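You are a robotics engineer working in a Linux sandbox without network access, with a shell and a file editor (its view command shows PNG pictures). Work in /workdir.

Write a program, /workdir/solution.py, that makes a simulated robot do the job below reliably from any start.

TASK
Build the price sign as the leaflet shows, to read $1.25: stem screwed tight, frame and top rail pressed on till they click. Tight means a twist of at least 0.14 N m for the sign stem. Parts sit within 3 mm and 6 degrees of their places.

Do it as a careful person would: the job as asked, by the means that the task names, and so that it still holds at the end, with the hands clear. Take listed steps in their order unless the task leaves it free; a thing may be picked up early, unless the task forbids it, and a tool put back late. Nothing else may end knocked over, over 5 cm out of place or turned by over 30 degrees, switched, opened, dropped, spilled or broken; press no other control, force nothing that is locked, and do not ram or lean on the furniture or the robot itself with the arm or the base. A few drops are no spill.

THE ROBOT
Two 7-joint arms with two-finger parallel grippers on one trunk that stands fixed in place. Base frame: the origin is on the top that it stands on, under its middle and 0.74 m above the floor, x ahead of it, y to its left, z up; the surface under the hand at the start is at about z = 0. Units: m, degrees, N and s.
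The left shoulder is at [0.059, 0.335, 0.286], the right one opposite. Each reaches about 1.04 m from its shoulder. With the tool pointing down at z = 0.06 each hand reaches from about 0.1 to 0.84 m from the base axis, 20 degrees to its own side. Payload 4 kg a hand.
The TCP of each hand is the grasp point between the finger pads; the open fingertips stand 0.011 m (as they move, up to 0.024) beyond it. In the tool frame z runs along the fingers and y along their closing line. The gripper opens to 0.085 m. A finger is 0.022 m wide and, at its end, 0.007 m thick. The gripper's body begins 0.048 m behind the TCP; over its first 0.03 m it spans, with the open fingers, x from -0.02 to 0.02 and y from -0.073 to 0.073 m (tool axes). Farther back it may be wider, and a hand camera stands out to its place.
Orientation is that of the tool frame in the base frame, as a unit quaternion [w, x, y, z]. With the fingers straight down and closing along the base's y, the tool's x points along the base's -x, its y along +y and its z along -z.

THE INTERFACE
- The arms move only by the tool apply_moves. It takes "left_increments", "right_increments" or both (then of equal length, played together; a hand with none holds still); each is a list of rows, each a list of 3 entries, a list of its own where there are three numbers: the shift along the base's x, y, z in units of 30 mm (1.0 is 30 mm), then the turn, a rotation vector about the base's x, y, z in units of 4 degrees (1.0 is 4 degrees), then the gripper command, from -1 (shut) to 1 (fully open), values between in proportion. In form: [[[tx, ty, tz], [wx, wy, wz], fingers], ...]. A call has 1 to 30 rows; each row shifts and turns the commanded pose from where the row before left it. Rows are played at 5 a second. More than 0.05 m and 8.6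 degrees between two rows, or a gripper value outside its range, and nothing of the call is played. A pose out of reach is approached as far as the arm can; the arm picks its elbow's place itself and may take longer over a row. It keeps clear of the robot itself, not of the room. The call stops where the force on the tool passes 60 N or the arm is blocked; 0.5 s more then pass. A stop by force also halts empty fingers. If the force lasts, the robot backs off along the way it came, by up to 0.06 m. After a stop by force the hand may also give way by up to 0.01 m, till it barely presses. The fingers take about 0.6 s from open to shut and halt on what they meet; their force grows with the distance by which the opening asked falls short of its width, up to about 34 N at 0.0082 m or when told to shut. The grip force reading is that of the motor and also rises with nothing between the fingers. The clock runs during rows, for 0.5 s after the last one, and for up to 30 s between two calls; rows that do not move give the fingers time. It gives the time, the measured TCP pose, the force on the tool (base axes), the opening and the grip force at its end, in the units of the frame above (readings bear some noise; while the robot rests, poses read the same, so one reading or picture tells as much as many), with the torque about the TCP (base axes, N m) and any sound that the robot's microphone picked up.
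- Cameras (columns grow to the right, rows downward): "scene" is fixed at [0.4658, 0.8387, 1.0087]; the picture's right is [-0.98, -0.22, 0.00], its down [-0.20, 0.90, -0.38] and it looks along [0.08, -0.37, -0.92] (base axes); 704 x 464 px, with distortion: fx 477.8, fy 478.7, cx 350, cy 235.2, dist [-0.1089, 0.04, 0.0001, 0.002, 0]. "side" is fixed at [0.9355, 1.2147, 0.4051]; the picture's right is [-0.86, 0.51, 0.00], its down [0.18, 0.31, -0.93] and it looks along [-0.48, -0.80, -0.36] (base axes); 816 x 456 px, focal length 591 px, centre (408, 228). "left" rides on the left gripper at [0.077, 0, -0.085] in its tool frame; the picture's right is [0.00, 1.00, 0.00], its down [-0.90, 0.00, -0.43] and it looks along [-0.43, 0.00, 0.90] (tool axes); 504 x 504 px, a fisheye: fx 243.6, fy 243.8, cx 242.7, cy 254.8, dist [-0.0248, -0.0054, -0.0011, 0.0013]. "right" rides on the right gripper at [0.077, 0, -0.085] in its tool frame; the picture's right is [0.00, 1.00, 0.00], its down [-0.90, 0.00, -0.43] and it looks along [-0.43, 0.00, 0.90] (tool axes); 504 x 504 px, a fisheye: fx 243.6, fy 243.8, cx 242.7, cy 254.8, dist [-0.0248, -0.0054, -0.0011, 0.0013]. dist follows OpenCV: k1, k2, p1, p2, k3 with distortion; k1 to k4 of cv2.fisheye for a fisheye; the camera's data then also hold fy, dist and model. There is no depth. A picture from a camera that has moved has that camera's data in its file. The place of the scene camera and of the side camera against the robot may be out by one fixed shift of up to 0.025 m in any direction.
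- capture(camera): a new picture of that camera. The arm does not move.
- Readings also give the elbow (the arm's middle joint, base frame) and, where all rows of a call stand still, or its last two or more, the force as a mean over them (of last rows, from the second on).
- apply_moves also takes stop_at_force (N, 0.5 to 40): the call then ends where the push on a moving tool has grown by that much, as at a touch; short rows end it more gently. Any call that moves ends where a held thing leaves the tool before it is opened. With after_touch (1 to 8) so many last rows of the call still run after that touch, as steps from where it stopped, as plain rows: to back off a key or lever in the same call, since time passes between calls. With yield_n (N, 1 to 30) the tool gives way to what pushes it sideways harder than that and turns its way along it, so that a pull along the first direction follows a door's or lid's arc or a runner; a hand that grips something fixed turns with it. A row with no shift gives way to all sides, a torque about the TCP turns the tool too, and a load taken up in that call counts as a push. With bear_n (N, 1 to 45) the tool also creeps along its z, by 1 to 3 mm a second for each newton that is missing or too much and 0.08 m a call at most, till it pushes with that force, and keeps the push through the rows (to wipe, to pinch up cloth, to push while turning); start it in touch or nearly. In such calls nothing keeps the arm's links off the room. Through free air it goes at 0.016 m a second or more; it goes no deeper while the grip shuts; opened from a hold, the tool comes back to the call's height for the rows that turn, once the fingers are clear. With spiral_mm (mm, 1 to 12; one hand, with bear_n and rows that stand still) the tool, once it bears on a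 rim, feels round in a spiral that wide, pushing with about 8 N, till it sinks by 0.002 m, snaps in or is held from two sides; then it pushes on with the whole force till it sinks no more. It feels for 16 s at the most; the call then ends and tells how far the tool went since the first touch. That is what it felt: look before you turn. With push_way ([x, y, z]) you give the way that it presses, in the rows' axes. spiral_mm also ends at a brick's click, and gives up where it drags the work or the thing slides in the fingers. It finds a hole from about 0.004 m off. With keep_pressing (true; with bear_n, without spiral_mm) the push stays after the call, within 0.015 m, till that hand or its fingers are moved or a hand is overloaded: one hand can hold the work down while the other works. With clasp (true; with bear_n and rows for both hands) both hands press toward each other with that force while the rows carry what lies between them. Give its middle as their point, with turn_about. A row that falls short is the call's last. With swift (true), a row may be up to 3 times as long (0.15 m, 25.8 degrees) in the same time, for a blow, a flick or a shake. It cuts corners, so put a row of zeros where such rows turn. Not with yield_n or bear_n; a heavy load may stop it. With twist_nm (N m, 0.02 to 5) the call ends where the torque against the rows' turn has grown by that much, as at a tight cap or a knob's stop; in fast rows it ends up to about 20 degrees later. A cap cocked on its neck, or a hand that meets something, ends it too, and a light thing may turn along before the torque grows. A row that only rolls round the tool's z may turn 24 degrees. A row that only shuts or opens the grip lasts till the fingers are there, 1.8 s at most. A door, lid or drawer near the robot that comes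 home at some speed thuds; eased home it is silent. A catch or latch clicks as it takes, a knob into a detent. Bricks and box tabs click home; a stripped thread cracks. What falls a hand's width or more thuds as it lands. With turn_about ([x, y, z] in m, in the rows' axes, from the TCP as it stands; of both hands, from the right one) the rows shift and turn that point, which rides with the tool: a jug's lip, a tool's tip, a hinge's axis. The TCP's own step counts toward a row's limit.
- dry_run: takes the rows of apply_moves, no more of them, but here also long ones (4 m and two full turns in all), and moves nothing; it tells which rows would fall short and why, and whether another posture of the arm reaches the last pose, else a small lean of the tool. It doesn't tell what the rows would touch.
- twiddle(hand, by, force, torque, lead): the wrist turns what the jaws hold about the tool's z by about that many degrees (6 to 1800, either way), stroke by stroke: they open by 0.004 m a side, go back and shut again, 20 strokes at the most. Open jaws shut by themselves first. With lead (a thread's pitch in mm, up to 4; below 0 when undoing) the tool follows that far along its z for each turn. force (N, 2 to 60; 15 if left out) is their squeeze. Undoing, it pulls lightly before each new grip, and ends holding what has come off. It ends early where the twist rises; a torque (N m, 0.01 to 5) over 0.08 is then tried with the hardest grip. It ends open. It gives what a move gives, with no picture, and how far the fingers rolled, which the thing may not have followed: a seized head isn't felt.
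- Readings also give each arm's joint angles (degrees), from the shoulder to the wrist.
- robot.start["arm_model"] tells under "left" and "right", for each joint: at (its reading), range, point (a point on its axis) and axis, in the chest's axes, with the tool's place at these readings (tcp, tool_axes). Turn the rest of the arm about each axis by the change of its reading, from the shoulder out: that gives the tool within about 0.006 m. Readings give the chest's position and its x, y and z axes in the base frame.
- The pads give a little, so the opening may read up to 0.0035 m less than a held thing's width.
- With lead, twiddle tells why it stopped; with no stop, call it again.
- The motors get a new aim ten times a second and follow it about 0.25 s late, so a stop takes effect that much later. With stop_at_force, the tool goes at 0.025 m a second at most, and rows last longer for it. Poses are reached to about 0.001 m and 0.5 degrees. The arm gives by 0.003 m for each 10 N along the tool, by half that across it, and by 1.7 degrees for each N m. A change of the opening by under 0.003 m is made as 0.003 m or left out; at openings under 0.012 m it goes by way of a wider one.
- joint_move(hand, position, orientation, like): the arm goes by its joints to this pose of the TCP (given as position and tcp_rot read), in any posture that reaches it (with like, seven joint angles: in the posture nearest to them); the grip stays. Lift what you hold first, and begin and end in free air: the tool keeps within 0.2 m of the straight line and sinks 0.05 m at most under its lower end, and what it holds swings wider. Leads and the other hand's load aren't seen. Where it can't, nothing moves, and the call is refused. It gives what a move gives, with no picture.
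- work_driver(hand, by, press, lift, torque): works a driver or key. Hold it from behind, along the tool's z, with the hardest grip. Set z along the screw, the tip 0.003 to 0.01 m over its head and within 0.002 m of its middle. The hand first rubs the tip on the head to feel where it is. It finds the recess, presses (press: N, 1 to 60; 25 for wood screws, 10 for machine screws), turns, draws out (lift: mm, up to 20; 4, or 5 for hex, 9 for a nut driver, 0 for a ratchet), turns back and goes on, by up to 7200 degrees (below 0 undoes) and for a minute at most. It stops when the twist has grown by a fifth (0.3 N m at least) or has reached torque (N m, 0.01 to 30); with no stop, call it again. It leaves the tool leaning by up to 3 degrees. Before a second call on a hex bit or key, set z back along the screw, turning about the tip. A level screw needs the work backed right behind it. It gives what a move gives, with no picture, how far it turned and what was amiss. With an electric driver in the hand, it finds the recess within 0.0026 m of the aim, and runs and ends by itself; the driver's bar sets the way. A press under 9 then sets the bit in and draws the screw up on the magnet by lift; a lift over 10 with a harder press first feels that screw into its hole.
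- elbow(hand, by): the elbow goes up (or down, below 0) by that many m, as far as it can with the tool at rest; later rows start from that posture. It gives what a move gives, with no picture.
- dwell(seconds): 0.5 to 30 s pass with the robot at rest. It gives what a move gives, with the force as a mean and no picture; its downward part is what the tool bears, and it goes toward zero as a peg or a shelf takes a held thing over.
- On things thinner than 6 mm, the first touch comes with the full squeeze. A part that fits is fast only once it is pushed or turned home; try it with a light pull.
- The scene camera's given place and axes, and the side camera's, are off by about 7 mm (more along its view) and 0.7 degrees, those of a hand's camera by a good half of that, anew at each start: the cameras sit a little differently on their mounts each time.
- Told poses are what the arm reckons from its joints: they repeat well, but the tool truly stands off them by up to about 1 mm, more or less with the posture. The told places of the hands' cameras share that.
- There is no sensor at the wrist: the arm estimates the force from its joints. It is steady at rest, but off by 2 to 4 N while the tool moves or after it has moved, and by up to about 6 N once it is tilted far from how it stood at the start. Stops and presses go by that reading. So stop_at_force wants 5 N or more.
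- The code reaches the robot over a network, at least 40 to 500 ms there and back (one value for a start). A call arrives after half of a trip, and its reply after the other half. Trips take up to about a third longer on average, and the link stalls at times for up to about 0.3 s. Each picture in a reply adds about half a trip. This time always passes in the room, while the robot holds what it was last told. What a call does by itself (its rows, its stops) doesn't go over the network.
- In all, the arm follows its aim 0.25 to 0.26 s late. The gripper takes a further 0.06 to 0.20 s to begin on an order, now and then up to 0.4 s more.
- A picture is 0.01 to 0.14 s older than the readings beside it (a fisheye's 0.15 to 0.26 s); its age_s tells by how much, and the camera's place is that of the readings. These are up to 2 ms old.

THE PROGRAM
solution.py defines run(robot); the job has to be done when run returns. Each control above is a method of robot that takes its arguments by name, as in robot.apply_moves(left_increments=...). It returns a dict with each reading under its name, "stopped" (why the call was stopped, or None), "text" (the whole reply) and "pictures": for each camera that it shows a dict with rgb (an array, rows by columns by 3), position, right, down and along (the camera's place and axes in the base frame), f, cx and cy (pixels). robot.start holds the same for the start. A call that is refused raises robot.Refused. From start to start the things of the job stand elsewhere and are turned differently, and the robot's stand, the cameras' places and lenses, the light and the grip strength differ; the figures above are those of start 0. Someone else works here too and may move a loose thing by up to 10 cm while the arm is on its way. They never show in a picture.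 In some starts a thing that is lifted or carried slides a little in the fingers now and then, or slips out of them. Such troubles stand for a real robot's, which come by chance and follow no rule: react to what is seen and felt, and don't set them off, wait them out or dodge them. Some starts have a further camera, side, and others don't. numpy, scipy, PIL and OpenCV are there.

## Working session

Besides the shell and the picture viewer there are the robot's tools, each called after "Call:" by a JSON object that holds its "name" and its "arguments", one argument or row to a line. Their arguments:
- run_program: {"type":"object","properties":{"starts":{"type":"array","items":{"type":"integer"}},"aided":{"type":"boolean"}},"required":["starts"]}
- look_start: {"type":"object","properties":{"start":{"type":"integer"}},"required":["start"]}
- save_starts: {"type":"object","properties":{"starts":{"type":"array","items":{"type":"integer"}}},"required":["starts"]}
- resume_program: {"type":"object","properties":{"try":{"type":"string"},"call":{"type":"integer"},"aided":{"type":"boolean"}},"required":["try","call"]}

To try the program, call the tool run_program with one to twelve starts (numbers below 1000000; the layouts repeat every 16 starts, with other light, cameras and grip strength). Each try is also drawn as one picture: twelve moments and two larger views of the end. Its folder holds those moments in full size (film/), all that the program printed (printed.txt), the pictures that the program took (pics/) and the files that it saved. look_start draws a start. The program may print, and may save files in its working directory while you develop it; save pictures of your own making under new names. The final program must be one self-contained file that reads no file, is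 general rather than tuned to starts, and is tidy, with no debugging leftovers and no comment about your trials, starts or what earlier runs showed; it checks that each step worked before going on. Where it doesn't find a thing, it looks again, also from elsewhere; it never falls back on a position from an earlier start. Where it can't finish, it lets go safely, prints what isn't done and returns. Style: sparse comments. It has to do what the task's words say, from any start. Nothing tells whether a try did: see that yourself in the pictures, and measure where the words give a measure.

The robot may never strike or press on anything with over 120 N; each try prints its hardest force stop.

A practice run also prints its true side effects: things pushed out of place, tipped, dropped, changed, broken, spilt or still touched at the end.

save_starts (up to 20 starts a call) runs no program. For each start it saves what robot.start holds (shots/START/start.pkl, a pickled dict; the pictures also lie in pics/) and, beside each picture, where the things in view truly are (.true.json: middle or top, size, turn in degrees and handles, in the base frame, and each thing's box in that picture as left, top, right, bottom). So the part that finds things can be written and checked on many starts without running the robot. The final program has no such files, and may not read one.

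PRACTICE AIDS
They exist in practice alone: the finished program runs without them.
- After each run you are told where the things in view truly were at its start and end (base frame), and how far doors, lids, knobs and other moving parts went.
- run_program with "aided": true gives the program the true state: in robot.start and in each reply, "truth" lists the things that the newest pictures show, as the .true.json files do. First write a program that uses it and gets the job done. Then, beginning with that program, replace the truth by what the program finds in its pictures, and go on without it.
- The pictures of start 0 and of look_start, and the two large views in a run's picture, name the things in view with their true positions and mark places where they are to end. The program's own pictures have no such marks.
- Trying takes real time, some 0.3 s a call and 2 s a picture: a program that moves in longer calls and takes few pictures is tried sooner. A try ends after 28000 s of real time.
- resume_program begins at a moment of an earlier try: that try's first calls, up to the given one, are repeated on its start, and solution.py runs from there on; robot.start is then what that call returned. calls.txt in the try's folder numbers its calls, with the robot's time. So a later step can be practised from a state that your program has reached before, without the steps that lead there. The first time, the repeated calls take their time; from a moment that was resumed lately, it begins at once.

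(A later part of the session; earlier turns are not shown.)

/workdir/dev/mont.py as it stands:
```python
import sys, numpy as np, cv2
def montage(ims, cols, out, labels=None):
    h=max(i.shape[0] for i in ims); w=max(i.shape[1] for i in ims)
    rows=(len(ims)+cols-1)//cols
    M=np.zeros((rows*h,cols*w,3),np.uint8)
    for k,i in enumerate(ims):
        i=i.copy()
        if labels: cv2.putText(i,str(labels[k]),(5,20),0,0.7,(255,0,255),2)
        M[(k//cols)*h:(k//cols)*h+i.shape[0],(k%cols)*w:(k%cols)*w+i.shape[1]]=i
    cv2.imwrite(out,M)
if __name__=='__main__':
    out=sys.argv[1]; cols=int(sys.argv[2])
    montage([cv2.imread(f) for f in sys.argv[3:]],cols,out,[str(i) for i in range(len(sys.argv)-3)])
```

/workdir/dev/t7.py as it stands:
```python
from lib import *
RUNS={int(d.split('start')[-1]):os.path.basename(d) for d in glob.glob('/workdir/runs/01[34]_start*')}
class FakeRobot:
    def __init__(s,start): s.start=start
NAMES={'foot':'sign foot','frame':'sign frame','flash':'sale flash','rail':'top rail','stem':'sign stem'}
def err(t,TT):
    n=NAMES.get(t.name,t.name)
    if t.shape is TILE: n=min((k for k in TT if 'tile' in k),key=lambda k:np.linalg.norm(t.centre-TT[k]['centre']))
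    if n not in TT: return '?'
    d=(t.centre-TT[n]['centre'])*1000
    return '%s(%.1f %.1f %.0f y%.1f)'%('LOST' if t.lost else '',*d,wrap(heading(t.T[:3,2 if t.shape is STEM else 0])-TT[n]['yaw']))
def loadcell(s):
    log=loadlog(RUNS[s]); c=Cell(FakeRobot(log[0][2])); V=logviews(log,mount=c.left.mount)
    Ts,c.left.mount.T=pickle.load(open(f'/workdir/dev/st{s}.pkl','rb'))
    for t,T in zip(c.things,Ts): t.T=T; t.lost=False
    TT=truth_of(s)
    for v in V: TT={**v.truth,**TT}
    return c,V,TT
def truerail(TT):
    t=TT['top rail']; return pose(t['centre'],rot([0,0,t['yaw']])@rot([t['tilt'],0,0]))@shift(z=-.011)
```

```bash
cd /workdir && cat dev/mock.py dev/ed.py dev/build.py dev/rec.py dev/t25.py; ls dev runs
```

```text
"""Kinematic stand-in for the robot: checks program logic and planning, not physics."""
from t7 import *
import lib, traceback
RGB={'black':(35,35,37),'steel':(190,190,195),'shiny':(200,200,200),'white':(205,205,205),'wood':(200,170,120),'tile':(215,175,20),'orange':(215,105,25),'green':(45,125,65),None:(150,120,80)}
LABEL={'dollar':'$','one':'1.','two':'2','five':'5','seven':'7','nine':'9'}
class Mock:
    class Refused(Exception): pass
    def __init__(s,k,events=(),seed=0):
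        s.start=pickle.load(open(f'/workdir/shots/{k}/start.pkl','rb')); T=truth_of(k); s.B={}; s.events=list(events); s.rng=np.random.default_rng(seed); s.n=0; s.t=0; s.pics=0
        for n,sh,z in (('sign foot',FOOT,0),('sign frame',FRAME,.005),('numeral block',NUMERAL_BLOCK,0)): s.B[n.replace('sign ','')]=Body(sh,stand(T[n],z))
        s.B['fitting block']=Body(FITTING_BLOCK,s.B['frame'].T@inv(FRAME_IN_BLOCK)); s.B['flash']=Body(FLASH,s.B['fitting block'].T@FLASH_IN_BLOCK)
        for n in T:
            if n.endswith('tile'): s.B['tile '+LABEL[n.split()[-2]]]=Body(TILE,stand(T[n],.005))
        s.B['rail']=Body(RAIL,truerail(T)); t=T['sign stem']; s.B['stem']=Body(STEM,pose(t['centre'],axes(direction(t['yaw']),direction(t['yaw']+90)))@shift(z=-.036))
        t=T.get('leaflet',{'centre':[.78,.28],'yaw':-135}); s.B['leaflet']=Body(LEAFLET,stand(t,0)@shift(y=-LEAFLET.centre[1]))
        s.T={h:pose(s.start[h+'_position'],Rotation.from_quat(np.roll(s.start[h+'_tcp_rot'],-1)).as_matrix()) for h in('left','right')}
        s.w={h:.0852 for h in s.T}; s.held={h:None for h in s.T}; s.hold={}; s.lift=0; s.bumps=set()
    def state(s,**k):
        r={'t':s.t,'stopped':None,'pictures':{},**k}
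        for h,T in s.T.items(): r.update({h+'_position':T[:3,3],h+'_tcp_rot':np.roll(Rotation.from_matrix(T[:3,:3]).as_quat(),1),h+'_width':s.w[h],h+'_force':[0,0,0],h+'_joint angles':[0]*7,h+'_moment':[0,0,k.get('mz',0)]})
        return r
    def home(s,n):
        B=s.B; b=B[n]; F=B['frame'].T
        if n=='stem': return [B['foot'].T@STEM_ON_STUD]
        if n=='frame': return [B['foot'].T@shift(z=.004)@FRAME_HOME,B['fitting block'].T@FRAME_IN_BLOCK]
        if n=='rail': return [F@shift(z=.004)@RAIL_HOME]
        if n=='flash': return [B['rail'].T@FLASH_HOME,B['fitting block'].T@FLASH_IN_BLOCK]
        return [F@h for h in TILE_HOMES]+[B['numeral block'].T@h for h in BLOCK_SLOTS]
    def over(s,n):
        b=s.B[n]
        for H in s.home(n):
            for T in flipped(b.shape,b.T,[Y]*(b.shape is TILE)):
                if np.linalg.norm((T-H)[:2,3])<.003 and T[2,2]>.995 and -.02<T[2,3]-H[2,3]<.045: return T[2,3]-H[2,3]
    def drop(s,n,how=None):
        b=s.B[n]; z=s.over(n)
        if z is not None and how is None: b.T=moved(b.T,-UP*max(z,0)); return
        kind={TILE:TILE_KIND,STEM:STEM_KIND,FRAME:FRAME_KIND,RAIL:RAIL_KIND,FLASH:FLASH_KIND}[b.shape]; c=b.centre; x0=b.T[:3,0]
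        if how is None and b.heights[0]<.004: b.T=moved(b.T,-UP*b.heights[0]); return
        for k in range(3000):
            yaw=heading(x0)+s.rng.normal()*25 if n=='frame' else s.rng.uniform(0,360)
            T=turn(z=yaw)@kind.rests[s.rng.integers(len(kind.rests))]; T=flipped(b.shape,T,kind.flips if n not in('frame','stem') else [])[s.rng.integers(1+len(kind.flips)*(n not in('frame','stem')))]
            b.T=moved(T,(c+s.rng.normal(size=3)*(.02+k*1e-4)-apply(T,b.shape.centre))*(1,1,0)+UP*.0195*(how=='block'))
            if all(b.clearance(o)>.0002 for o in s.B.values() if o is not b) and apply(inv(BENCH),b.centre)[1]<.11 and (how!='block' or min(s.B[m].distance(b.centre[None]) for m in('numeral block','fitting block'))<.004): break
        print('  MOCK dropped',n,b.centre,b.T[2,:3])
    def step(s,h,T,guard=False):
        n=s.held[h]; stop=False
        if n:
            b=s.B[n]; z0=b.T[2,3]; b.T=T@s.hold[h]; z=s.over(n); z=b.heights[0] if z is None else z
            if z<0 and guard: T=moved(T,-UP*z); b.T=T@s.hold[h]; stop=True
            if b.T[2,3]>z0+1e-4: s.lift+=b.T[2,3]-z0
        s.T[h]=T; g=gripper(T,max(s.w[h],0))
        for m,o in s.B.items():
            if m!=n and g.clearance(o)<-.0015 and m not in s.held.values():
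                if guard and s.w[h]<.001: stop=True
                elif (h,m) not in s.bumps: s.bumps.add((h,m)); print('  MOCK BUMP',h,m,s.n)
        for e in s.events:
            if e[0]=='slip' and n==e[1] and s.lift>e[2] and list(s.held.values()).count(n)==1:
                s.events.remove(e); s.held[h]=None; s.w[h]=0; s.drop(n,e[3]); return 'the held thing left the tool'
            if e[0]=='move' and h=='left' and np.linalg.norm(s.B[e[1]].centre-T[:3,3])<e[2] and s.pics>5:
                s.events.remove(e); G=[s.B[e[1]]]+[o for m,o in s.B.items() if m not in s.held.values() and m!=e[1] and s.B[e[1]].shape in(FOOT,NUMERAL_BLOCK,FITTING_BLOCK) and s.B[e[1]].distance(o.centre[None]*(1,1,0)+UP*.005)<0]; T0=[o.T for o in G]
                for _ in range(500):
                    D=pose(G[0].centre*(1,1,0)+direction(s.rng.uniform(0,360))*s.rng.uniform(.03,.1),rot(UP*s.rng.normal()*10))@pose(-G[0].centre*(1,1,0))
                    for o,t in zip(G,T0): o.T=D@t
                    if all(a.clearance(o)>.005 for a in G for o in s.B.values() if o not in G) and apply(inv(BENCH),G[0].centre)[1]<.1: break
                    for o,t in zip(G,T0): o.T=t
                print('  MOCK moved',e[1],(G[0].T-T0[0])[:2,3]); break
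        return 'touch' if stop else None
    def grip(s,h,w):
        if s.held[h] and w>s.w[h]:
            n=s.held[h]; s.held[h]=None
            if n not in s.held.values(): s.drop(n)
        if not s.held[h]:
            if w<s.w[h]-1e-3:
                for n,b in s.B.items():
                    P=apply(s.T[h],np.array([(x,y,z) for x in(-.009,0,.009) for y in np.arange(-s.w[h]/2,s.w[h]/2,.0005) for z in np.linspace(-.008,fingertip(s.w[h]),16)]))
                    q=apply(inv(b.T),P); inside=np.min([so.distance(q) for so in b.shape.solids],0)<0
                    if inside.any():
                        y=apply(inv(s.T[h]),P[inside])[:,1]
                        if np.ptp(y)>w:
                            if n not in s.held.values(): b.T=moved(b.T,-s.T[h][:3,1]*(y.max()+y.min())/2); s.lift=0
                            s.held[h]=n; s.hold[h]=inv(s.T[h])@b.T; s.w[h]=np.ptp(y)+.0005; return
            s.w[h]=w
    def apply_moves(s,left_increments=None,right_increments=None,stop_at_force=None,bear_n=None,**k):
        s.n+=1; h='left' if left_increments else 'right'; stopped=None; extra={}
        for d,w,g in left_increments or right_increments:
            assert np.linalg.norm(d)*.03<=.05 and np.linalg.norm(w)*4<=8.6,(d,w)
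            s.grip(h,(g+1)/2*.085); s.t+=.2; T=s.T[h]
            stopped=s.step(h,pose(T[:3,3]+np.array(d)*.03,rot(np.array(w)*4)@T[:3,:3]),bool(stop_at_force))
            if stopped: break
        if bear_n and bear_n>15:
            n=s.held[h] or 'rail'; H=s.B['foot'].T@FRAME_HOME if n=='frame' else s.B['frame'].T@RAIL_HOME; z=s.B[n].T[2,3]-H[2,3]
            if .001<z<.008: s.B[n].T=moved(s.B[n].T,-UP*z); s.T[h]=moved(s.T[h],-UP*z); extra['heard']='snap'
        if bear_n==10: extra['mz']=.33
        s.t+=.7; return s.state(stopped=stopped,**extra)
    def twiddle(s,hand,**k):
        s.n+=1; b=s.B['stem']; z=b.T[2,3]-.02; b.T=moved(b.T,-UP*min(z,.0025)); s.T[hand]=moved(s.T[hand],-UP*min(z,.0025)); s.w[hand]=.036; s.t+=50
        return s.state(stopped='the twist at the wrist rose' if z<.0026 else None,**{'fingers rolled':min(z,.0025)*288000})
    def elbow(s,**k): s.n+=1; return s.state()
    def dwell(s,**k): s.n+=1; return s.state()
    def capture(s,camera):
        s.n+=1; s.pics+=1; C=s.T[camera]@CAMERA; p={**s.start['pictures'][camera],'position':C[:3,3],'right':C[:3,0],'down':C[:3,1],'along':C[:3,2],'rgb':np.zeros((504,504,3),np.uint8)}
        v=View(p,.05,Mount()); uv=np.indices((504,504))[::-1].reshape(2,-1).T+s.rng.uniform(-.4,.4,(504*504,2)); rays=v.rays(uv); eye=C[:3,3]
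        t=np.where(rays[:,2]<-.01,-eye[2]/np.minimum(rays[:,2],-.01),9); q=apply(inv(BENCH),eye+rays*t[:,None]); im=np.where(((q[:,1]<.14)&(q[:,1]>-.46))[:,None],BENCH_RGB,(190,175,150))
        for n,b in [*s.B.items()]+[(h,gripper(s.T[h],s.w[h],h!=camera)) for h in s.T]:
            o=apply(inv(b.T),eye); r=rays@b.T[:3,:3]; c=b.shape.centre-o; near=np.flatnonzero(c@c-(r@c)**2<b.shape.radius**2); r=r[near]
            for so in b.shape.solids:
                e=so.entry(o,r); k=np.flatnonzero((e<t[near])&(e>.03))
                if not len(k): continue
                P=o+r[k]*e[k,None]; N=so.planes[(P@so.planes[:,:3].T+so.planes[:,3]).argmax(1),:3]; col=np.tile(np.array(RGB['black' if n in s.T else so.colour],float),(len(k),1)); P=P/MM
                if b.shape is TILE:
                    if n[-1]=='$': col[:]=(175,25,25)
                    i,j=np.round((60-P[:,2])/3).astype(int),np.round((P[:,0]+15)/2.5).astype(int); ink=np.pad(GLYPHS[n[5:]],9)[i+9,j+9]/2*(N[:,1]<-.9)
                    col+=ink[:,None]*(np.array((220,220,220) if n[-1]=='$' else (25,25,25))-col)
                if b.shape is RAIL:
                    x=-P[:,0]*N[:,1]; ink=(np.abs(N[:,1])>.9)*(np.abs(x)<67)*(np.abs(P[:,2]-11)<6.5)*(np.abs(x[:,None]-RAIL_GAPS).min(1)>2.3)*.7; col+=ink[:,None]*(220-col)
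                im[near[k]]=col*(.8+.2*(N@b.T[2,:3]))[:,None]; t[near[k]]=e[k]
        p['rgb']=np.clip(cv2.GaussianBlur(im.reshape(504,504,3),(0,0),.7)+s.rng.normal(size=(504,504,3))*2,0,255).astype(np.uint8); s.last=p['rgb']
        return {'pictures':{camera:p},'stopped':None}
    def verdict(s):
        B=s.B; F=B['frame'].T; bad=[n for n,H in [('stem',B['foot'].T@STEM_HOME),('frame',B['foot'].T@FRAME_HOME),('rail',F@RAIL_HOME),('flash',B['rail'].T@FLASH_HOME)] if gap(B[n].T,H)[0]>.003 or B[n].T[2,2]<.99]
        return bad+[l for l,h in zip(PRICE,TILE_HOMES) if gap(B['tile '+l].T,F@h)[0]>.003 or gap(B['tile '+l].T,F@h)[1]>6]
if __name__=='__main__':
    verbose='-v' in sys.argv
    for a in [a for a in sys.argv[1:] if a!='-v']:
        k,*ev=a.split(','); ev=[e.split(':') for e in ev]; seed=int(k.split('.')[1]) if '.' in k else 0; k=int(k.split('.')[0])
        m=Mock(k,[(e[0],e[1].replace('_',' '),float(e[2]),(e+['flat'])[3]) for e in ev],seed); t0=time.process_time(); L=[]
        lib.note=lambda what,th,*v: L.append('#%d %s %s '%(m.n,what,th.name)+' '.join('%.2f'%x if isinstance(x,float) else str(x) for x in v))
        print('==',a,flush=True)
        try: run(m)
        except Exception: print(''.join(traceback.format_exc().splitlines(True)[-7:])[-600:],*L[-4:],sep='\n')
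        open(f'/tmp/mock_{a}.txt','w').write('\n'.join(L))
        print('   BAD' if m.verdict() else '   OK',m.verdict(),'calls',m.n,'pics',m.pics,'sim %.0f cpu %.0f'%(m.t,time.process_time()-t0),flush=True)
def sub(f,a,b,n=1):
    s=open('/workdir/src/'+f).read(); assert s.count(a)>=1,(f,a); open('/workdir/src/'+f,'w').write(s.replace(a,b) if n==0 else s.replace(a,b,n))
def cut(f,a,b,new):
    s=open('/workdir/src/'+f).read(); i=s.index(a); k=s.index(b,i+1) if b else len(s); open('/workdir/src/'+f,'w').write(s[:i]+new+s[k:])
import sys, glob, re
dev = 'final' not in sys.argv
extra = [a for a in sys.argv[1:] if a.endswith('.py')]
s = ''.join(open(f).read() for f in sorted(glob.glob('/workdir/src/*.py')))
if dev: s += ''.join('\n\n'+open(f).read() for f in extra) + open('/workdir/dev/rec.py').read()
else: s = ''.join(l for l in s.splitlines(True) if not l.rstrip().endswith('#DEV'))
compile(s, 'solution.py', 'exec'); open('/workdir/solution.py', 'w').write(s); print(len(s.splitlines()), 'lines')


NAMES = {'foot': 'sign foot', 'frame': 'sign frame', 'flash': 'sale flash', 'rail': 'top rail', 'stem': 'sign stem', 'tile $': 'dollar tile',
         'tile 1.': 'numeral one tile', 'tile 2': 'numeral two tile', 'tile 5': 'numeral five tile', 'tile 7': 'numeral seven tile', 'tile 9': 'numeral nine tile'}
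LOG, TRUTH, STATES = [], {}, {}
def note(what, thing, *values):
    t = TRUTH.get(NAMES.get(thing.name, thing.name)); e = ''
    if t and what not in ('candidate', 'twiddle', 'twist', 'aim', 'felt', 'spiralled', 'press', 'touch', 'grip'):
        e = ' ERR %.1f %.1f %.1f y%.1f' % (*(thing.centre - t['centre']) * 1000, (heading(thing.T[:3, 2 if thing.shape is STEM else 0]) - t['yaw'] + 90) % 180 - 90)
    line = '#%d %s %s: %s%s' % (len(LOG) - 1, what, thing.name, ' '.join('%.2f' % v if isinstance(v, float) else str(v) for v in values), e)
    open('notes.txt', 'a').write(line + '\n')

_run, _init = run, Cell.__init__
def _remember(self, robot):
    global JOB
    JOB = self; _init(self, robot)
Cell.__init__ = _remember
def snapshot():
    ix = lambda t: JOB.things.index(t) if t else None
    return dict(things=[{**{k: v for k, v in vars(t).items() if k not in ('shape', 'kind', 'seat', 'origin')}, 'seat': ix(t.seat)} for t in JOB.things],
                hands=[dict(mount=h.mount.T, gain=h.mount.gain, aim=h.aim, opening=h.opening, tare=h.tare, hold=h.hold, load=ix(h.load), grip=vars(h.grip) if h.grip else None) for h in JOB.hands],
                job={k: (v.copy() if isinstance(v, (set, list)) else v) for k, v in vars(JOB).items() if k in ('surveys', 'done')})
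def restore(job, s):
    for t, d in zip(job.things, s['things']):
        vars(t).update(d); t.seat = None if d['seat'] is None else job.things[d['seat']]
    for h, d in zip(job.hands, s['hands']):
        h.mount.T, h.mount.gain, h.aim, h.opening, h.tare, h.hold = d['mount'], d['gain'], d['aim'], d['opening'], d['tare'], d['hold']
        h.load = None if d['load'] is None else job.things[d['load']]; h.grip = Grip(**d['grip']) if d['grip'] else None
    vars(job).update(s['job'])
def run(robot):
    import pickle, traceback, time
    def slim(r):
        if 'truth' in r and r['pictures']: TRUTH.clear(); TRUTH.update({t['name']: t for t in r['truth']})
        return {**r, "pictures": {c: {k: v for k, v in p.items() if k != "rgb"} for c, p in r["pictures"].items()}}
    class Proxy:
        start, Refused = robot.start, robot.Refused
        def __getattr__(self, name):
            def f(**kw):
                STATES[len(LOG) - 1] = snapshot()
                try:
                    r = getattr(robot, name)(**kw)
                except robot.Refused as e:
                    LOG.append((name, kw, str(e))); raise
                LOG.append((name, kw, slim(r))); return r
            return f
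    LOG.append(("start", {}, slim(robot.start)))
    t0 = time.time()
    try:
        _run(Proxy())
    except Exception:
        print(traceback.format_exc()[-900:])
    finally:
        STATES[len(LOG) - 1] = snapshot()
        pickle.dump(LOG, open("log.pkl", "wb")); pickle.dump(STATES, open("states.pkl", "wb"))
        print("REAL %.0f s, CPU %.0f s, SIM %.0f s" % (time.time() - t0, time.process_time(), JOB.reply['t']))
from replay import *
ims=[]
for run,k,name in (('018_start2',160,'tile $'),('018_start5',165,'tile 1.')):
    r=Run(run); j,v=r.at(k); t=next(t for t in j.things if t.name==name); print(run,t.T,t.way_known,t.askew,[x.name for x in j.things if x.lost],sep='\n')
    homes=tile_homes(t.label); on=j.setting_grips(t,j.frame,homes)
    for i,g in enumerate(t.kind.grips):
        T=t.T@g.T; c=j.left.reach(T)
        if c<np.inf:
            room={o.__dict__.get('name','surr'):min(gripper(T@shift(z=-b),g.opening).clearance(o,.012) for b in (0,.015,.04))*1000 for o in [SURROUNDINGS[0],*j.standing([t])]}
            print(i,'w%.0f'%(g.width*1000),g.T[:3,2],'%.2f'%c,on.get(g),{a:round(float(b),1) for a,b in room.items() if b<11})
    ims.append(r.pic(k,name,50,(600,500)))
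    kk=[i for i in range(k-8,k) if r.log[i][0]=='capture']; j2,v2=r.at(kk[0]); ims.append(zoomv(v2,t.centre,50,(600,500),bodies=[t]))
cv2.imwrite('/tmp/a.png',np.vstack([np.hstack(ims[:2]),np.hstack(ims[2:])]))
dev:
base.py
build.py
c0.pkl
c7.pkl
e1.py
e2.py
e3.py
e4.py
e5.py
e6.py
e7.py
e8.py
ed.py
faces.pkl
l1.png
lib.py
m.png
m1.png
m2.png
m3.png
mock.py
mont.py
mounts.pkl
rec.py
replay.py
st0.pkl
st1.pkl
st10.pkl
st13.pkl
st2.pkl
st3.pkl
st4.pkl
st5.pkl
st7.pkl
st8.pkl
t1.py
t10.py
t11.py
t12.py
t13.py
t14.py
t15.py
t16.py
t17.py
t18.py
t19.py
t2.py
t20.py
t21.py
t22.py
t23.py
t24.py
t25.py
t26.py
t3.py
t4.py
t5.py
t6.py
t7.py
t8.py
t9.py
view.py

runs:
002_start0
003_start7
004_start7
005_start0
006_start0
007_start0
008_start0
009_start0
010_start0
011_start0
012_start0
013_start0
013_start1
014_start10
014_start13
014_start2
014_start3
014_start4
014_start5
014_start7
014_start8
015_start1
015_start8
016_start1
017_start1
018_start1
018_start15
018_start2
018_start3
018_start5
018_start8
```

```bash
cd /workdir && cat dev/replay.py dev/t26.py dev/t17.py; grep -E "hold|felt|aim|twist|touch|press|TROUBLE" runs/018_start3/notes.txt | cut -c1-130
```

```text
from t7 import *
import lib
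exec(open('/workdir/dev/rec.py').read().split('def snapshot')[1].split('def run(robot)')[0].join(['def snapshot','']))
class Run:
    def __init__(s,run):
        s.log=loadlog(run); s.states=pickle.load(open(glob.glob(f'/workdir/runs/{run}')[0]+'/states.pkl','rb'))
    def at(s,k,before=False):
        """job as it stood after it had digested call k (or before the call), and that call's view"""
        j=Assembly(FakeRobot(s.log[0][2])); restore(j,s.states[k-before])
        for n,kw,r in s.log[:k+1]:
            if isinstance(r,dict): j.reply.update(r)
        r=s.log[k][2]; v=None
        for h in j.hands:
            if isinstance(r,dict) and h.name in r['pictures']:
                v=View(r['pictures'][h.name],h.width,h.mount); v.truth={t['name']:t for t in r.get('truth',[])}
                if h.load: v.load=Body(h.load.shape,v.tool@h.hold)
        return j,v
    def pic(s,k,what,fov=70,size=(500,500),before=False,**kw):
        j,v=s.at(k,before); t=next(t for t in j.things if t.name==what); B=[b for b in j.standing() if b.root is t.root]+[v.load]*bool(v.load)
        return zoomv(v,t.centre,fov,size,bodies=B,blockers=j.standing(),up=-v.T[:3,1],**kw)
    def calls(s,a,b,h='left'):
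        for k in range(a,b+1):
            n,kw,r=s.log[k]
            print(k,n,{x:(len(y) if 'incr' in x else y) for x,y in kw.items()},*([r] if isinstance(r,str) else [r.get(h+'_'+x,'') for x in('position','force','width')]+[(r.get('stopped') or '')[:70],r.get('heard','')]))
from replay import *
exec(open('rec.py').read().split('LOG,')[0])
for s in sys.argv[1:]:
    r=Run(s); last=None; print(s)
    for k,(n,kw,x) in enumerate(r.log):
        st=r.states.get(k-1)
        if not st: continue
        h=st['hands'][0]
        if h['load'] is None: last=None; continue
        if last is None: last=h['hold']; cnt=0
        if n=='capture' and kw['camera']=='left' and cnt<2:
            cnt+=1; j,v=r.at(k,True); t=j.left.load; T0=v.tool@last; v.load.T=T0; tr=v.truth.get(NAMES.get(t.name))
            if not tr: continue
            e0=(v.load.centre-tr['centre'])*1000
            f=Free([v.load],(2,0,3,0,3,0),v.tool@shift(z=.012)); m=share(fit([v.load],[v],[f],j.standing(),(12,8,5,3,2))[v.load])
            e1=(v.load.centre-tr['centre'])*1000; R=T0[:3,:3]
            print('%4d %-8s %.2f'%(k,t.name,m),'slide',difference(T0,v.load.T)[[0,1,2,4]].round(1),'doubt',f.doubt.round(1),'err0',(e0@R).round(1),'err1',(e1@R).round(1))
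from mock import *
def jobfrom(k):
    m=Mock(k); j=Assembly(m); j.right.aim=j.right.waiting
    for t in j.things:
        t.lost=False
        if t.name in m.B: t.T=m.B[t.name].T
    for t,n in zip(j.tiles,[n for n in m.B if n.startswith('tile')]): t.T=m.B[n].T; t.name=n; t.label=n[5:]
    return m,j
if __name__=='__main__':
    m,j=jobfrom(1); st=j.stem; c=st.centre
    T=turn(z=heading(st.T[:3,2])-90)@st.kind.rests[0]; st.T=moved(T,c-apply(T,STEM.centre)); print(st.T)
    homes = [(turn(z=a) @ STEM_ON_STUD, 0) for a in range(0, 360, 15)]
    for g in st.kind.grips[:6]:
        P=st.T@g.T; print(P[:3,2],j.left.posture(P)[0],j.reach(j.left,P),j.crowding(j.left,P,g.opening,st),j.placing(st,g,j.foot,homes)[0])
#29 hold stem: 0.69 0.00 0.74 -0.51 -0.21 -0.00 0.00 ERR -0.8 1.5 0.4 y-75.1
#52 hold stem: 0.79 0.00 1.98 0.05 -0.18 0.00 -0.00 ERR -1.6 -0.1 -0.4 y26.6
#55 hold stem: 0.79 0.00 2.18 0.08 0.26 0.00 0.00 ERR -1.5 -0.2 -0.2 y-38.0
#57 aim stem: 0.24 0.09 0.07 0.06 0.01 -0.09
#58 felt stem: 0.06 -0.30 5.42 -0.12 0.01 -0.02
#73 twiddle stem: the twist at the wrist rose to the torque asked for 685.00
#74 twiddle stem: the twist at the wrist rose to the torque asked for 2.00
#79 twist stem: 0.24
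#94 hold frame: 0.87 2.17 -0.00 1.01 -0.00 -0.80 0.00 ERR 0.4 1.3 0.3 y-0.4
#97 hold frame: 0.85 0.02 -0.00 0.01 -0.00 -0.02 -0.00 ERR -0.6 -0.2 1.5 y0.1
#99 aim frame: 0.38 0.09 -0.54 0.25 -0.22 -0.09
#100 felt frame: 0.03 0.31 17.86 0.25 -0.22 -0.09
#104 press frame: snap 141.40
#121 hold tile $: 0.80 0.32 -0.00 2.17 -0.00 -1.19 -0.00 ERR 0.2 1.0 0.4 y0.1
#124 hold tile $: 0.82 0.08 -0.00 0.01 0.00 -0.25 -0.00 ERR 0.6 0.8 1.9 y-0.4
#126 aim tile $: 0.25 0.89 0.68 0.25 -0.35 0.32
#127 felt tile $: 0.62 -0.30 2.79 0.01 -0.00 -0.34
#145 hold tile 1.: 0.91 0.87 -0.00 0.89 -0.00 -0.85 0.00 ERR -0.6 1.6 -0.0 y-0.1
#148 hold tile 1.: 0.89 -0.15 -0.00 0.50 0.00 -0.03 0.00 ERR -0.7 0.4 0.7 y-0.1
#150 aim tile 1.: 0.10 -0.52 0.10 -0.12 0.09 -0.06
#151 felt tile 1.: 0.50 -0.09 1.80 -0.05 -0.06 -0.06
#169 hold tile 2: 0.91 0.41 -0.00 1.02 -0.00 -0.50 0.00 ERR -0.8 1.2 0.3 y-0.0
#172 hold tile 2: 0.91 0.10 0.00 -0.02 -0.00 -0.10 0.00 ERR -0.6 0.7 1.0 y-0.0
#174 aim tile 2: 0.05 -0.29 -0.40 0.34 -0.25 0.08
#176 felt tile 2: 0.53 -0.44 1.30 -0.12 -0.18 0.08
#194 hold tile 5: 0.65 0.33 -0.00 1.58 0.00 -0.75 0.00 ERR -0.2 1.0 -0.5 y-0.2
#197 hold tile 5: 0.63 0.33 -0.00 -0.46 -0.00 -0.36 -0.00 ERR -0.2 1.1 1.8 y-0.2
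#199 aim tile 5: 0.78 0.21 0.31 0.07 -0.15 -0.08
#200 felt tile 5: -0.27 0.30 1.11 -0.07 -0.21 -0.10
#220 hold rail: 0.90 0.11 -1.11 -0.00 -0.00 -0.00 -0.64 ERR -0.1 -0.8 0.9 y0.0
#223 hold rail: 0.91 0.03 -0.11 0.00 0.00 0.00 -0.04 ERR 0.4 -1.3 0.4 y-1.1
#225 aim rail: -0.28 0.79 0.15 0.11 0.04 0.08
#226 felt rail: 0.21 0.29 -1.37 -0.27 -0.24 -0.18
#237 touch rail: 0.52 0.55 3.53 -0.11 -0.04 -0.06
#239 press rail: snap 0.52 0.41 4.73 -0.26 0.02 -0.06
#241 press rail: None 0.52 0.27 4.73 -0.32 -0.13 -0.06
#243 press rail: None 0.45 0.62 4.73 -0.15 0.06 -0.06
#259 hold flash: 0.95 1.00 -0.00 0.85 -0.00 -0.52 -0.00 ERR 0.8 1.9 -0.1 y-0.3
#262 hold flash: 0.95 0.29 0.00 0.47 0.00 -0.25 0.00 ERR -0.1 0.7 1.2 y0.2
#264 aim flash: 0.12 -0.32 0.26 -0.07 0.13 -0.11
#265 felt flash: 1.00 -0.57 1.79 0.02 -0.30 -0.07
```

```bash
which gcc cc g++ clang tcc; python -c "import numba" ; python -c "import mujoco"; python -c "import pybullet"; pip list 2>/dev/null | head -40; cd /workdir; cat dev/t7.py | head -30; cat dev/lib.py
```

```text
from lib import *
RUNS={int(d.split('start')[-1]):os.path.basename(d) for d in glob.glob('/workdir/runs/01[34]_start*')}
class FakeRobot:
    def __init__(s,start): s.start=start
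NAMES={'foot':'sign foot','frame':'sign frame','flash':'sale flash','rail':'top rail','stem':'sign stem'}
def err(t,TT):
    n=NAMES.get(t.name,t.name)
    if t.shape is TILE: n=min((k for k in TT if 'tile' in k),key=lambda k:np.linalg.norm(t.centre-TT[k]['centre']))
    if n not in TT: return '?'
    d=(t.centre-TT[n]['centre'])*1000
    return '%s(%.1f %.1f %.0f y%.1f)'%('LOST' if t.lost else '',*d,wrap(heading(t.T[:3,2 if t.shape is STEM else 0])-TT[n]['yaw']))
def loadcell(s):
    log=loadlog(RUNS[s]); c=Cell(FakeRobot(log[0][2])); V=logviews(log,mount=c.left.mount)
    Ts,c.left.mount.T=pickle.load(open(f'/workdir/dev/st{s}.pkl','rb'))
    for t,T in zip(c.things,Ts): t.T=T; t.lost=False
    TT=truth_of(s)
    for v in V: TT={**v.truth,**TT}
    return c,V,TT
def truerail(TT):
    t=TT['top rail']; return pose(t['centre'],rot([0,0,t['yaw']])@rot([t['tilt'],0,0]))@shift(z=-.011)
import sys, glob, pickle, json, os, time
sys.path.insert(0,'/workdir/dev')
for _f in sorted(glob.glob('/workdir/src/*.py')): exec(compile(open(_f).read(),_f,'exec'))
from mont import montage
def note(what,thing,*v): print('  ',what,thing.name,*['%.2f'%x if isinstance(x,float) else x for x in v])
np.set_printoptions(linewidth=200,precision=2,suppress=True)
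def gam(im,g): return (255*(np.clip(im,0,255)/255.)**g).astype(np.uint8)
def zoomv(view,target,fov,size=(700,500),g=0.7,bodies=(),blockers=(),wire=False,up=None,img=None):
    eye=view.T[:3,3]; a=unit(np.array(target)-eye)
    up=view.T[:3,1] if up is None and abs(a[2])>0.97 else (UP if up is None else up)
    r=unit(np.cross(a,up)); d=np.cross(a,r)
    f=size[0]/2/np.tan(np.radians(fov/2)); u,v=np.meshgrid(np.arange(size[0])-size[0]/2,np.arange(size[1])-size[1]/2)
    m=view.project(eye+a+u[...,None]/f*r+v[...,None]/f*d).astype(np.float32)
    im=gam(cv2.remap(view.rgb if img is None else img,m[...,0],m[...,1],cv2.INTER_CUBIC),g)[...,::-1].copy()
    def px(P): q=P-eye; return np.c_[q@r,q@d]/(q@a)[:,None]*f+np.array(size)/2
    for b in bodies:
        if wire:
            s=b.shape; P=apply(b.T,s.points); far=np.linalg.norm(P-eye,axis=1)
            k=((s.side_a*s.side_b).sum(1)<0.85)&(b.entry(eye,unit(P-eye),-0.15*MM)>far-1.2*MM)
            for p in px(P[k]): cv2.circle(im,(int(p[0]*16),int(p[1]*16)),8,(255,255,0),-1,cv2.LINE_AA,4)
        pts,col,uv,n=outline(b,view,[*bodies,*blockers])
        if len(pts)==0: continue
        off,cl=find_edges(view,col,uv,n,2)
        for p,o,c in zip(px(apply(b.T,pts)),off,cl):
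            cv2.circle(im,(int(p[0]*16),int(p[1]*16)),10,(0,255,0) if abs(o)<0.6 and c>.25 else ((255,0,255) if c<=.25 else (0,0,255)),-1,cv2.LINE_AA,4)
    return im
def orthov(view,T,xr,yr,s=5,g=0.6,grid=10):
    xs=np.arange(xr[0],xr[1],1/s); ys=np.arange(yr[1],yr[0],-1/s); u,v=np.meshgrid(xs,ys)
    m=view.project(apply(T,np.stack([u,v,0*u],-1)*MM)).astype(np.float32)
    im=gam(cv2.remap(view.rgb,m[...,0],m[...,1],cv2.INTER_CUBIC),g)[...,::-1].copy()
    for x in range(int(np.ceil(xr[0]/grid))*grid,int(xr[1]),grid):
        for y in range(int(np.ceil(yr[0]/grid))*grid,int(yr[1]),grid):
            cv2.circle(im,(int((x-xr[0])*s),int((yr[1]-y)*s)),1,(255,255,0),-1)
        cv2.putText(im,str(x),(int((x-xr[0])*s)-8,im.shape[0]-3),0,0.35,(255,0,255),1)
    for y in range(int(np.ceil(yr[0]/grid))*grid,int(yr[1]),grid):
        cv2.putText(im,str(y),(0,int((yr[1]-y)*s)+4),0,0.35,(255,0,255),1)
    return im
def truth_of(s):
    T={}
    for f in glob.glob(f'/workdir/shots/{s}/pics/*.true.json'):
        for t in json.load(open(f))['things']: T[t['name']]=t
    return T
def stand(t,z): return pose([*t['centre'][:2],z],rot([0,0,t['yaw']]))
def loadviews(run,cam='left',mount=None):
    m=mount or Mount()
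    return [View(s['pic'],s['rd'][cam+'_width'],m) for s in pickle.load(open(f'/workdir/runs/{run}/shots.pkl','rb')) if s['cam']==cam]
def fitdims(build,P,bodyviews,frees,blockers=(),others=(),views=None,iters=5,reaches=(4,3,2,2,2,2,2,2),sig=2.):
    """GN on shape parameters; correspondences follow the perturbed shape by nearest sample"""
    from scipy.spatial import cKDTree
    keys=list(P); P0=dict(P)
    for it in range(iters):
        sh=build(P)
        for b,_ in bodyviews: b.shape=sh
        for b,vs in bodyviews: 
            fr=[f for f in frees if f.owners[0] is b]
            if fr: fit([b],vs,fr,blockers,(reaches[it],))
        shp=[build({**P,k:P[k]+0.05}) for k in keys]
        rows=[];res=[];W=[]
        for b,vs in bodyviews:
            for v in vs:
                pts,col,uv,n=outline(b,v,blockers)
                if len(pts)<4: continue
                off,cl=find_edges(v,col,uv,n,reaches[it])
                idx=cKDTree(sh.points).query(pts)[1]; J=[]
                for s2 in shp:
                    d,j=cKDTree(s2.points).query(pts,k=4); al=np.abs((s2.along[j]*sh.along[idx][:,None]).sum(2))>0.98
                    j=j[np.arange(len(j)),al.argmax(1)]; D=s2.points[j]-pts; D-=sh.along[idx]*(D*sh.along[idx]).sum(1)[:,None]
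                    D[np.linalg.norm(D,axis=1)>0.2e-3]=0
                    J.append(((v.project(apply(b.T,pts+D))-uv)*n).sum(1)/0.05)
                rows.append(np.array(J).T); res.append(off); W.append(cl/(1+(off/(reaches[it]/2))**2)**2)
        J=np.vstack(rows); r=np.concatenate(res); w=np.concatenate(W)
        H=J.T@(J*w[:,None])+np.eye(len(keys))/sig**2
        st=np.linalg.solve(H,J.T@(w*r)-np.array([P[k]-P0[k] for k in keys])/sig**2)
        for k,s in zip(keys,st): P[k]+=s
    print({k:(round(P[k],2),round(float(s),2)) for k,s in zip(keys,np.sqrt(np.diag(np.linalg.inv(H))))},'rms',np.sqrt((w*r*r).sum()/w.sum()))
    for b,_ in bodyviews: b.shape=build(P)
    return P
def loadlog(run):
    d=glob.glob(f'/workdir/runs/{run}')[0]; log=pickle.load(open(d+'/log.pkl','rb'))
    files={c:sorted(glob.glob(f'{d}/pics/*_{c}.png')) for c in ('left','right','scene','side')}
    k=dict.fromkeys(files,0)
    for name,kw,r in log:
        if isinstance(r,dict):
            for c,p in r['pictures'].items():
                p['rgb']=cv2.imread(files[c][k[c]])[...,::-1].copy(); k[c]+=1
    return log
def logviews(log,cam='left',mount=None):
    m=mount or Mount(); w=None; out=[]
    for name,kw,r in log:
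        if isinstance(r,dict):
            w=r.get(cam+'_width',w)
            if cam in r['pictures']: out.append(View(r['pictures'][cam],w,m)); out[-1].truth={t['name']:t for t in r.get('truth',[])}
    return outwhich: no gcc in (/usr/local/sbin:/usr/local/bin:/usr/sbin:/usr/bin:/sbin:/bin)
which: no cc in (/usr/local/sbin:/usr/local/bin:/usr/sbin:/usr/bin:/sbin:/bin)
which: no g++ in (/usr/local/sbin:/usr/local/bin:/usr/sbin:/usr/bin:/sbin:/bin)
which: no clang in (/usr/local/sbin:/usr/local/bin:/usr/sbin:/usr/bin:/sbin:/bin)
which: no tcc in (/usr/local/sbin:/usr/local/bin:/usr/sbin:/usr/bin:/sbin:/bin)
Traceback (most recent call last):
  File "<string>", line 1, in <module>
    import numba
ModuleNotFoundError: No module named 'numba'
Traceback (most recent call last):
  File "<string>", line 1, in <module>
    import pybullet
ModuleNotFoundError: No module named 'pybullet'
```

```bash
cd /workdir; for s in 1 3 8 15; do echo == $s; grep -E "adjust|spiralled|felt frame|press frame" runs/018_start$s/notes.txt | awk '{printf "%s | ", $0; if (NR%2==0) print ""}' | sed -E 's/ERR[^|]*//g; s/-?0\.00/0/g; s/adjust/a/g' | cut -c1-150; done; cd dev; OMP_NUM_THREADS=1 python t26.py 018_start15 018_start1 | cut -c1-140
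```

```text
== 1
#64 a stem: 0.66 -0.06 0 1.13 0 0.19 0 | #82 a frame: 0.82 0.58 -0.20 0 0.34 0 0.01 | 
#98 felt frame: 0.59 0.37 14.48 -0.16 -0.13 0.28 | #100 spiralled frame: 0.20 1.48 0.82 -0.02 0.08 0.51 | 
#103 press frame: snap 141.30 | #109 a frame: 0.90 0.03 0 -0.20 0 -0.01 0 | 
#111 a tile $: 0.89 0.08 0.04 0 0.08 0 0 | #134 a tile $: 0.60 -0.15 0 -0.35 0 0.19 0 | 
#136 a tile 1.: 0.88 0.04 -0.04 0 0.23 0 -0.02 | #158 a tile 1.: 0.65 -0.15 0 0.25 0 0.17 0 | 
#160 a tile 2: 0.91 0.11 0.01 0 -0.11 0 0 | #183 a tile 2: 0.67 0.16 0 0.64 0 -0.31 0 | 
#185 a tile 5: 0.85 -0.04 0.03 0 0.06 0 -0.01 | #208 a tile 5: 0.88 0.69 0 -1.10 0 -0.32 0 | 
#234 a rail: 0.69 -0.12 0 -3.70 0 -0.03 0 | #250 a rail: 0.91 0.12 0 -0.65 0 -0.11 0 | 
#252 a flash: 0.90 0.07 0.14 0 0.36 0 0.01 | #271 spiralled flash: -4.26 -0.21 6.69 1.27 -0.37 0.22 | 
#283 spiralled flash: -2.43 -0.51 18.35 -0.29 -0.67 -0.36 | 
== 3
#59 spiralled stem: 1.88 -1.63 -0.39 0.21 -0.05 -1.73 | #65 a stem: 0.75 -0.10 0 0.84 0 0.22 0 | 
#84 a frame: 0.92 0.13 -0.17 0 0.25 0 -0.03 | #100 felt frame: 0.03 0.31 17.86 0.25 -0.22 -0.09 | 
#101 spiralled frame: 2.91 -0.20 2.25 0.06 -0.39 0.03 | #104 press frame: snap 141.40 | 
#109 a frame: 0.93 0 0 0.19 0 -0.01 0 | #111 a tile $: 0.89 0.06 0.04 0 0.01 0 0 | 
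#133 a tile $: 0.65 -0.30 0 -0.52 0 -0.15 0 | #135 a tile 1.: 0.85 0.12 0.04 0 -0.06 0 0 | 
#157 a tile 1.: 0.74 -0.44 0 0.24 0 0.15 0 | #159 a tile 2: 0.90 0.11 0.06 0 -0.36 0 -0.02 | 
#182 a tile 2: 0.82 0.04 0 0.53 0 -0.86 0 | #184 a tile 5: 0.88 -0.02 0.02 0 -0.09 0 0 | 
#206 a tile 5: 0.62 -0.70 0 1.39 0 0.28 0 | #232 a rail: 0.59 -0.28 0 -3.37 0 -0.06 0 | 
#247 a rail: 0.89 0.09 0 -0.35 0 -0.11 0 | #249 a flash: 0.88 0.01 0.07 0 0.13 0 -0.02 | 
#271 a flash: 0.85 -0.20 0 -0.29 0 0.05 0 | 
== 8
#59 a stem: 0.67 -0.09 0 -0.40 0 0.15 0 | #76 a frame: 0.83 0.82 0.18 0 0.88 0 0 | 
#92 felt frame: 0.04 -0.01 17.38 0.03 -0.06 0 | #93 spiralled frame: 2.52 0.19 1.78 0.01 -0.07 -0.15 | 
#96 press frame: snap 142.60 | #101 a frame: 0.95 0.03 0 -0.97 0 -0.02 0 | 
#103 a tile $: 0.80 0.07 0.17 0 -0.45 0 0 | #128 a tile $: 0.87 -0.38 0 -1.26 0 0.01 0 | 
#130 a tile 1.: 0.86 -0.14 -0.04 0 0.21 0 -0.01 | #162 a tile 1.: 0.85 0.03 0 -1.51 0 -0.13 0 | 
#164 a tile 2: 0.89 0.15 -0.01 0 0.06 0 0 | #186 a tile 2: 0.75 -0.20 0 0.05 0 -0.04 0 | 
#188 a tile 5: 0.87 -0.04 0.07 0 -0.14 0 -0.03 | #210 a tile 5: 0.76 0.29 0 0.97 0 0.52 0 | 
#237 a rail: 0.68 0.29 0 -4.13 0 -0.31 0 | #253 a rail: 0.81 0.17 0 -0.84 0 -0.11 0 | 
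#255 a flash: 0.88 0.30 0.14 0 1.07 0 -0.01 | #277 a flash: 0.85 -0.22 0 -0.78 0 0.18 0 | 
== 15
#85 spiralled stem: 3.23 -2.54 -0.92 0.88 0.29 -0.21 | #92 a stem: 0.76 0.08 0 0.64 0 0.13 0 | 
#109 a frame: 0.83 0.62 -0.05 0 0.41 0 -0.03 | #125 felt frame: 0.24 0.61 21.04 0.01 0.02 0.16 | 
#126 spiralled frame: -5.01 0.30 5.17 0.11 2.07 -0.46 | #129 press frame: snap 142.40 | 
#135 a frame: 0.94 0.09 0 0.48 0 -0.06 0 | #137 a tile $: 0.91 0.06 0 0 0.23 0 -0.01 | 
#331 a tile $: 0.59 -0.25 0 0.67 0 0.04 0 | #333 a tile 1.: 0.92 0.23 -0.15 0 0.42 0 0.05 | 
#355 a tile 1.: 0.78 -0.20 0 0.31 0 0.24 0 | #357 a tile 2: 0.88 0 -0.01 0 -0.02 0 -0.02 | 
#379 a tile 2: 0.76 0.91 0 0.63 0 -0.44 0 | #381 a tile 5: 0.82 -0.01 0.08 0 -0.27 0 -0.03 | 
#406 a tile 5: 0.68 0.20 0 0.52 0 -0.01 0 | #432 a rail: 0.59 -0.30 0 -3.29 0 -0.17 0 | 
#448 a rail: 0.85 0.05 0 -0.39 0 -0.18 0 | #450 a flash: 0.88 0.02 0.02 0 0.76 0 -0.07 | 
#468 spiralled flash: -0.97 1.05 6.59 -0.20 -0.38 0.91 | #479 spiralled flash: -0.44 -0.21 7.51 0.08 -0.05 0.87 | 
#502 spiralled flash: -0.18 1.08 7.47 -0.01 0.57 0.96 | #514 spiralled flash: 2.45 0.94 7.84 -0.67 0.56 0.27 | 
#539 spiralled flash: 2.85 1.19 8.33 -1.15 0.52 0.33 | #550 spiralled flash: 3.25 0.67 8.02 -1.63 -0.52 0.22 | 
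#573 spiralled flash: -1.66 0.14 19.01 0.39 0.97 -0.49 | #585 spiralled flash: 3.23 -0.10 8.61 -0.93 0.16 -0.17 | 
#607 spiralled flash: 3.73 0.61 8.86 -0.68 0.03 -0.20 | #618 spiralled flash: 3.53 0.21 8.68 -0.78 0.36 -0.02 | 
018_start15
  28 stem     0.77 slide [ 0.   1.1  1.4 -0. ] doubt [0.7 1.2 0.8] err0 [-0.9  0.4 -1.4] err1 [-0.9  1.2 -0. ]
  77 stem     0.81 slide [ 0.   2.2 -0.1 -0. ] doubt [0.5 0.8 1.3] err0 [ 0.7  0.2 -0.3] err1 [ 0.7  2.6 -0.4]
  80 stem     0.82 slide [ 0.   2.3  0.  -0. ] doubt [0.5 1.  1.5] err0 [0.7 0.7 0.3] err1 [0.7 2.7 0.3]
 119 frame    0.65 slide [-2.4 -0.   4.8  1.6] doubt [0.6 1.2 0.8] err0 [ 1.4 -0.1  0.4] err1 [ 0.5 -0.1  5.2]
 122 frame    0.68 slide [-2.3  0.   3.6  2.5] doubt [1.5 1.6 0.8] err0 [ 0.8 -0.5  0.7] err1 [ 0.9 -0.5  4.2]
 147 tile $   0.89 slide [ 0.3  0.   1.1 -0.8] doubt [1.2 2.3 1.4] err0 [ 0.9 -0.4  0.5] err1 [ 0.7 -0.4  1.6]
 150 tile $   0.85 slide [ 0.6  0.   0.7 -0.9] doubt [1.3 2.3 1.5] err0 [ 1.   0.3 -0.1] err1 [1.1 0.3 0.6]
 343 tile 1.  0.90 slide [ 0.1  0.   0.5 -0.4] doubt [1.2 2.2 1.4] err0 [ 1.1 -0.1 -0. ] err1 [ 0.9 -0.1  0.5]
 346 tile 1.  0.90 slide [ 0.1  0.   0.7 -0.9] doubt [1.2 2.3 1.4] err0 [ 1.1 -0.5  0.6] err1 [ 0.7 -0.5  1.2]
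 367 tile 2   0.86 slide [ 0.1  0.   0.7 -0.2] doubt [1.4 2.2 1.5] err0 [0.6 0.3 0.2] err1 [0.6 0.3 0.9]
 370 tile 2   0.85 slide [ 0.1  0.   0.9 -0.3] doubt [1.6 2.6 1.9] err0 [ 0.2 -0.5 -0.4] err1 [ 0.2 -0.5  0.5]
 393 tile 5   0.84 slide [ 0.1 -0.   0.6  0.1] doubt [1.4 2.8 2. ] err0 [ 0.3 -0.7  0. ] err1 [ 0.4 -0.7  0.6]
 396 tile 5   0.77 slide [ 0.4 -0.  -0.  -0.1] doubt [1.8 2.7 2.6] err0 [-0.5 -0.4 -0.4] err1 [-0.2 -0.4 -0.4]
 420 rail     0.90 slide [ 0.2 -0.8  0.  -0. ] doubt [0.3 0.5 0.3] err0 [-1.8 -0.9  0.5] err1 [-1.6 -1.7  0.5]
 423 rail     0.87 slide [ 0.1 -0.2 -0.  -0. ] doubt [0.3 0.5 0.3] err0 [-1.9 -0.6  0.8] err1 [-1.8 -0.8  0.8]
 460 flash    0.85 slide [-1.1 -0.   4.6  2. ] doubt [1.  1.5 2. ] err0 [ 0.2 -0.5 -0.4] err1 [ 0.4 -0.5  4.2]
 463 flash    0.89 slide [-1.1  0.   4.1  1.9] doubt [1.  1.5 2.1] err0 [ 0.3 -0.4 -0.4] err1 [ 0.4 -0.4  3.7]
018_start1
  27 stem     0.67 slide [ 0.   0.7 -0.4  0. ] doubt [0.5 0.9 2.1] err0 [-0.6 -0.9  0.7] err1 [-0.6 -0.2  0.3]
  51 stem     0.79 slide [0.  1.6 0.2 0. ] doubt [0.6 1.1 1.5] err0 [ 1.  -0.1 -0.5] err1 [ 1.   0.9 -0.3]
  54 stem     0.74 slide [0.  1.1 0.2 0. ] doubt [0.6 1.1 1.4] err0 [0.8 0.4 0. ] err1 [0.8 1.2 0.2]
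  92 frame    0.84 slide [-0.4  0.  -1.  -0.8] doubt [0.5 1.2 1.2] err0 [ 1.2 -0.4  0.4] err1 [-0.  -0.4 -0.7]
  95 frame    0.85 slide [-0.4  0.  -1.  -0.8] doubt [0.5 1.3 1.2] err0 [ 1.5 -0.6  0.8] err1 [ 0.3 -0.6 -0.2]
 121 tile $   0.88 slide [ 0.8 -0.  -0.9 -1.1] doubt [1.5 1.5 1.3] err0 [ 1.3 -0.6  0.6] err1 [ 1.5 -0.6 -0.3]
 124 tile $   0.80 slide [ 1.  -0.  -1.1 -0.9] doubt [1.6 1.6 1.5] err0 [ 1.  -0.2  0.5] err1 [ 1.5 -0.2 -0.7]
 146 tile 1.  0.92 slide [ 0.3 -0.  -0.3  0. ] doubt [1.5 2.2 1.2] err0 [ 0.  -1.3 -0.2] err1 [ 0.3 -1.3 -0.5]
 149 tile 1.  0.92 slide [ 0.1 -0.   0.3  0. ] doubt [1.5 2.6 1.3] err0 [ 0.1 -1.2  0.2] err1 [ 0.3 -1.2  0.5]
 170 tile 2   0.93 slide [ 0.5  0.  -0.2 -0.8] doubt [1.5 1.7 1.4] err0 [ 0.3 -0.4  0.5] err1 [ 0.4 -0.4  0.3]
 173 tile 2   0.93 slide [ 0.8  0.  -0.9 -0.5] doubt [1.5 1.5 1.3] err0 [ 0.2 -0.7 -0.4] err1 [ 0.7 -0.7 -1.3]
 195 tile 5   0.90 slide [ 0.6 -0.  -0.5 -0.9] doubt [1.5 1.5 1.3] err0 [ 0.4 -0.5  0.2] err1 [ 0.5 -0.5 -0.3]
 198 tile 5   0.84 slide [ 1.3 -0.  -0.7 -1. ] doubt [1.7 1.8 2.7] err0 [ 0.1 -0.7  0.4] err1 [ 0.8 -0.7 -0.3]
 222 rail     0.80 slide [ 0.9 -0.7  0.  -0. ] doubt [0.4 2.1 0.7] err0 [-1.6 -1.   0.9] err1 [-0.8 -1.7  0.9]
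 225 rail     0.85 slide [ 0.9 -0.8 -0.  -0. ] doubt [0.4 2.1 0.7] err0 [-1.1 -0.2  1.4] err1 [-0.2 -1.   1.4]
 264 flash    0.94 slide [ 0.5 -0.  -0.8 -0.3] doubt [1.2 2.5 2.6] err0 [ 0.2 -0.5  0.1] err1 [ 0.4 -0.5 -0.7]
 267 flash    0.89 slide [ 0.5  0.  -1.  -0.4] doubt [1.2 2.6 2.6] err0 [-0.3 -0.2  0. ] err1 [-0.1 -0.2 -1. ]
```

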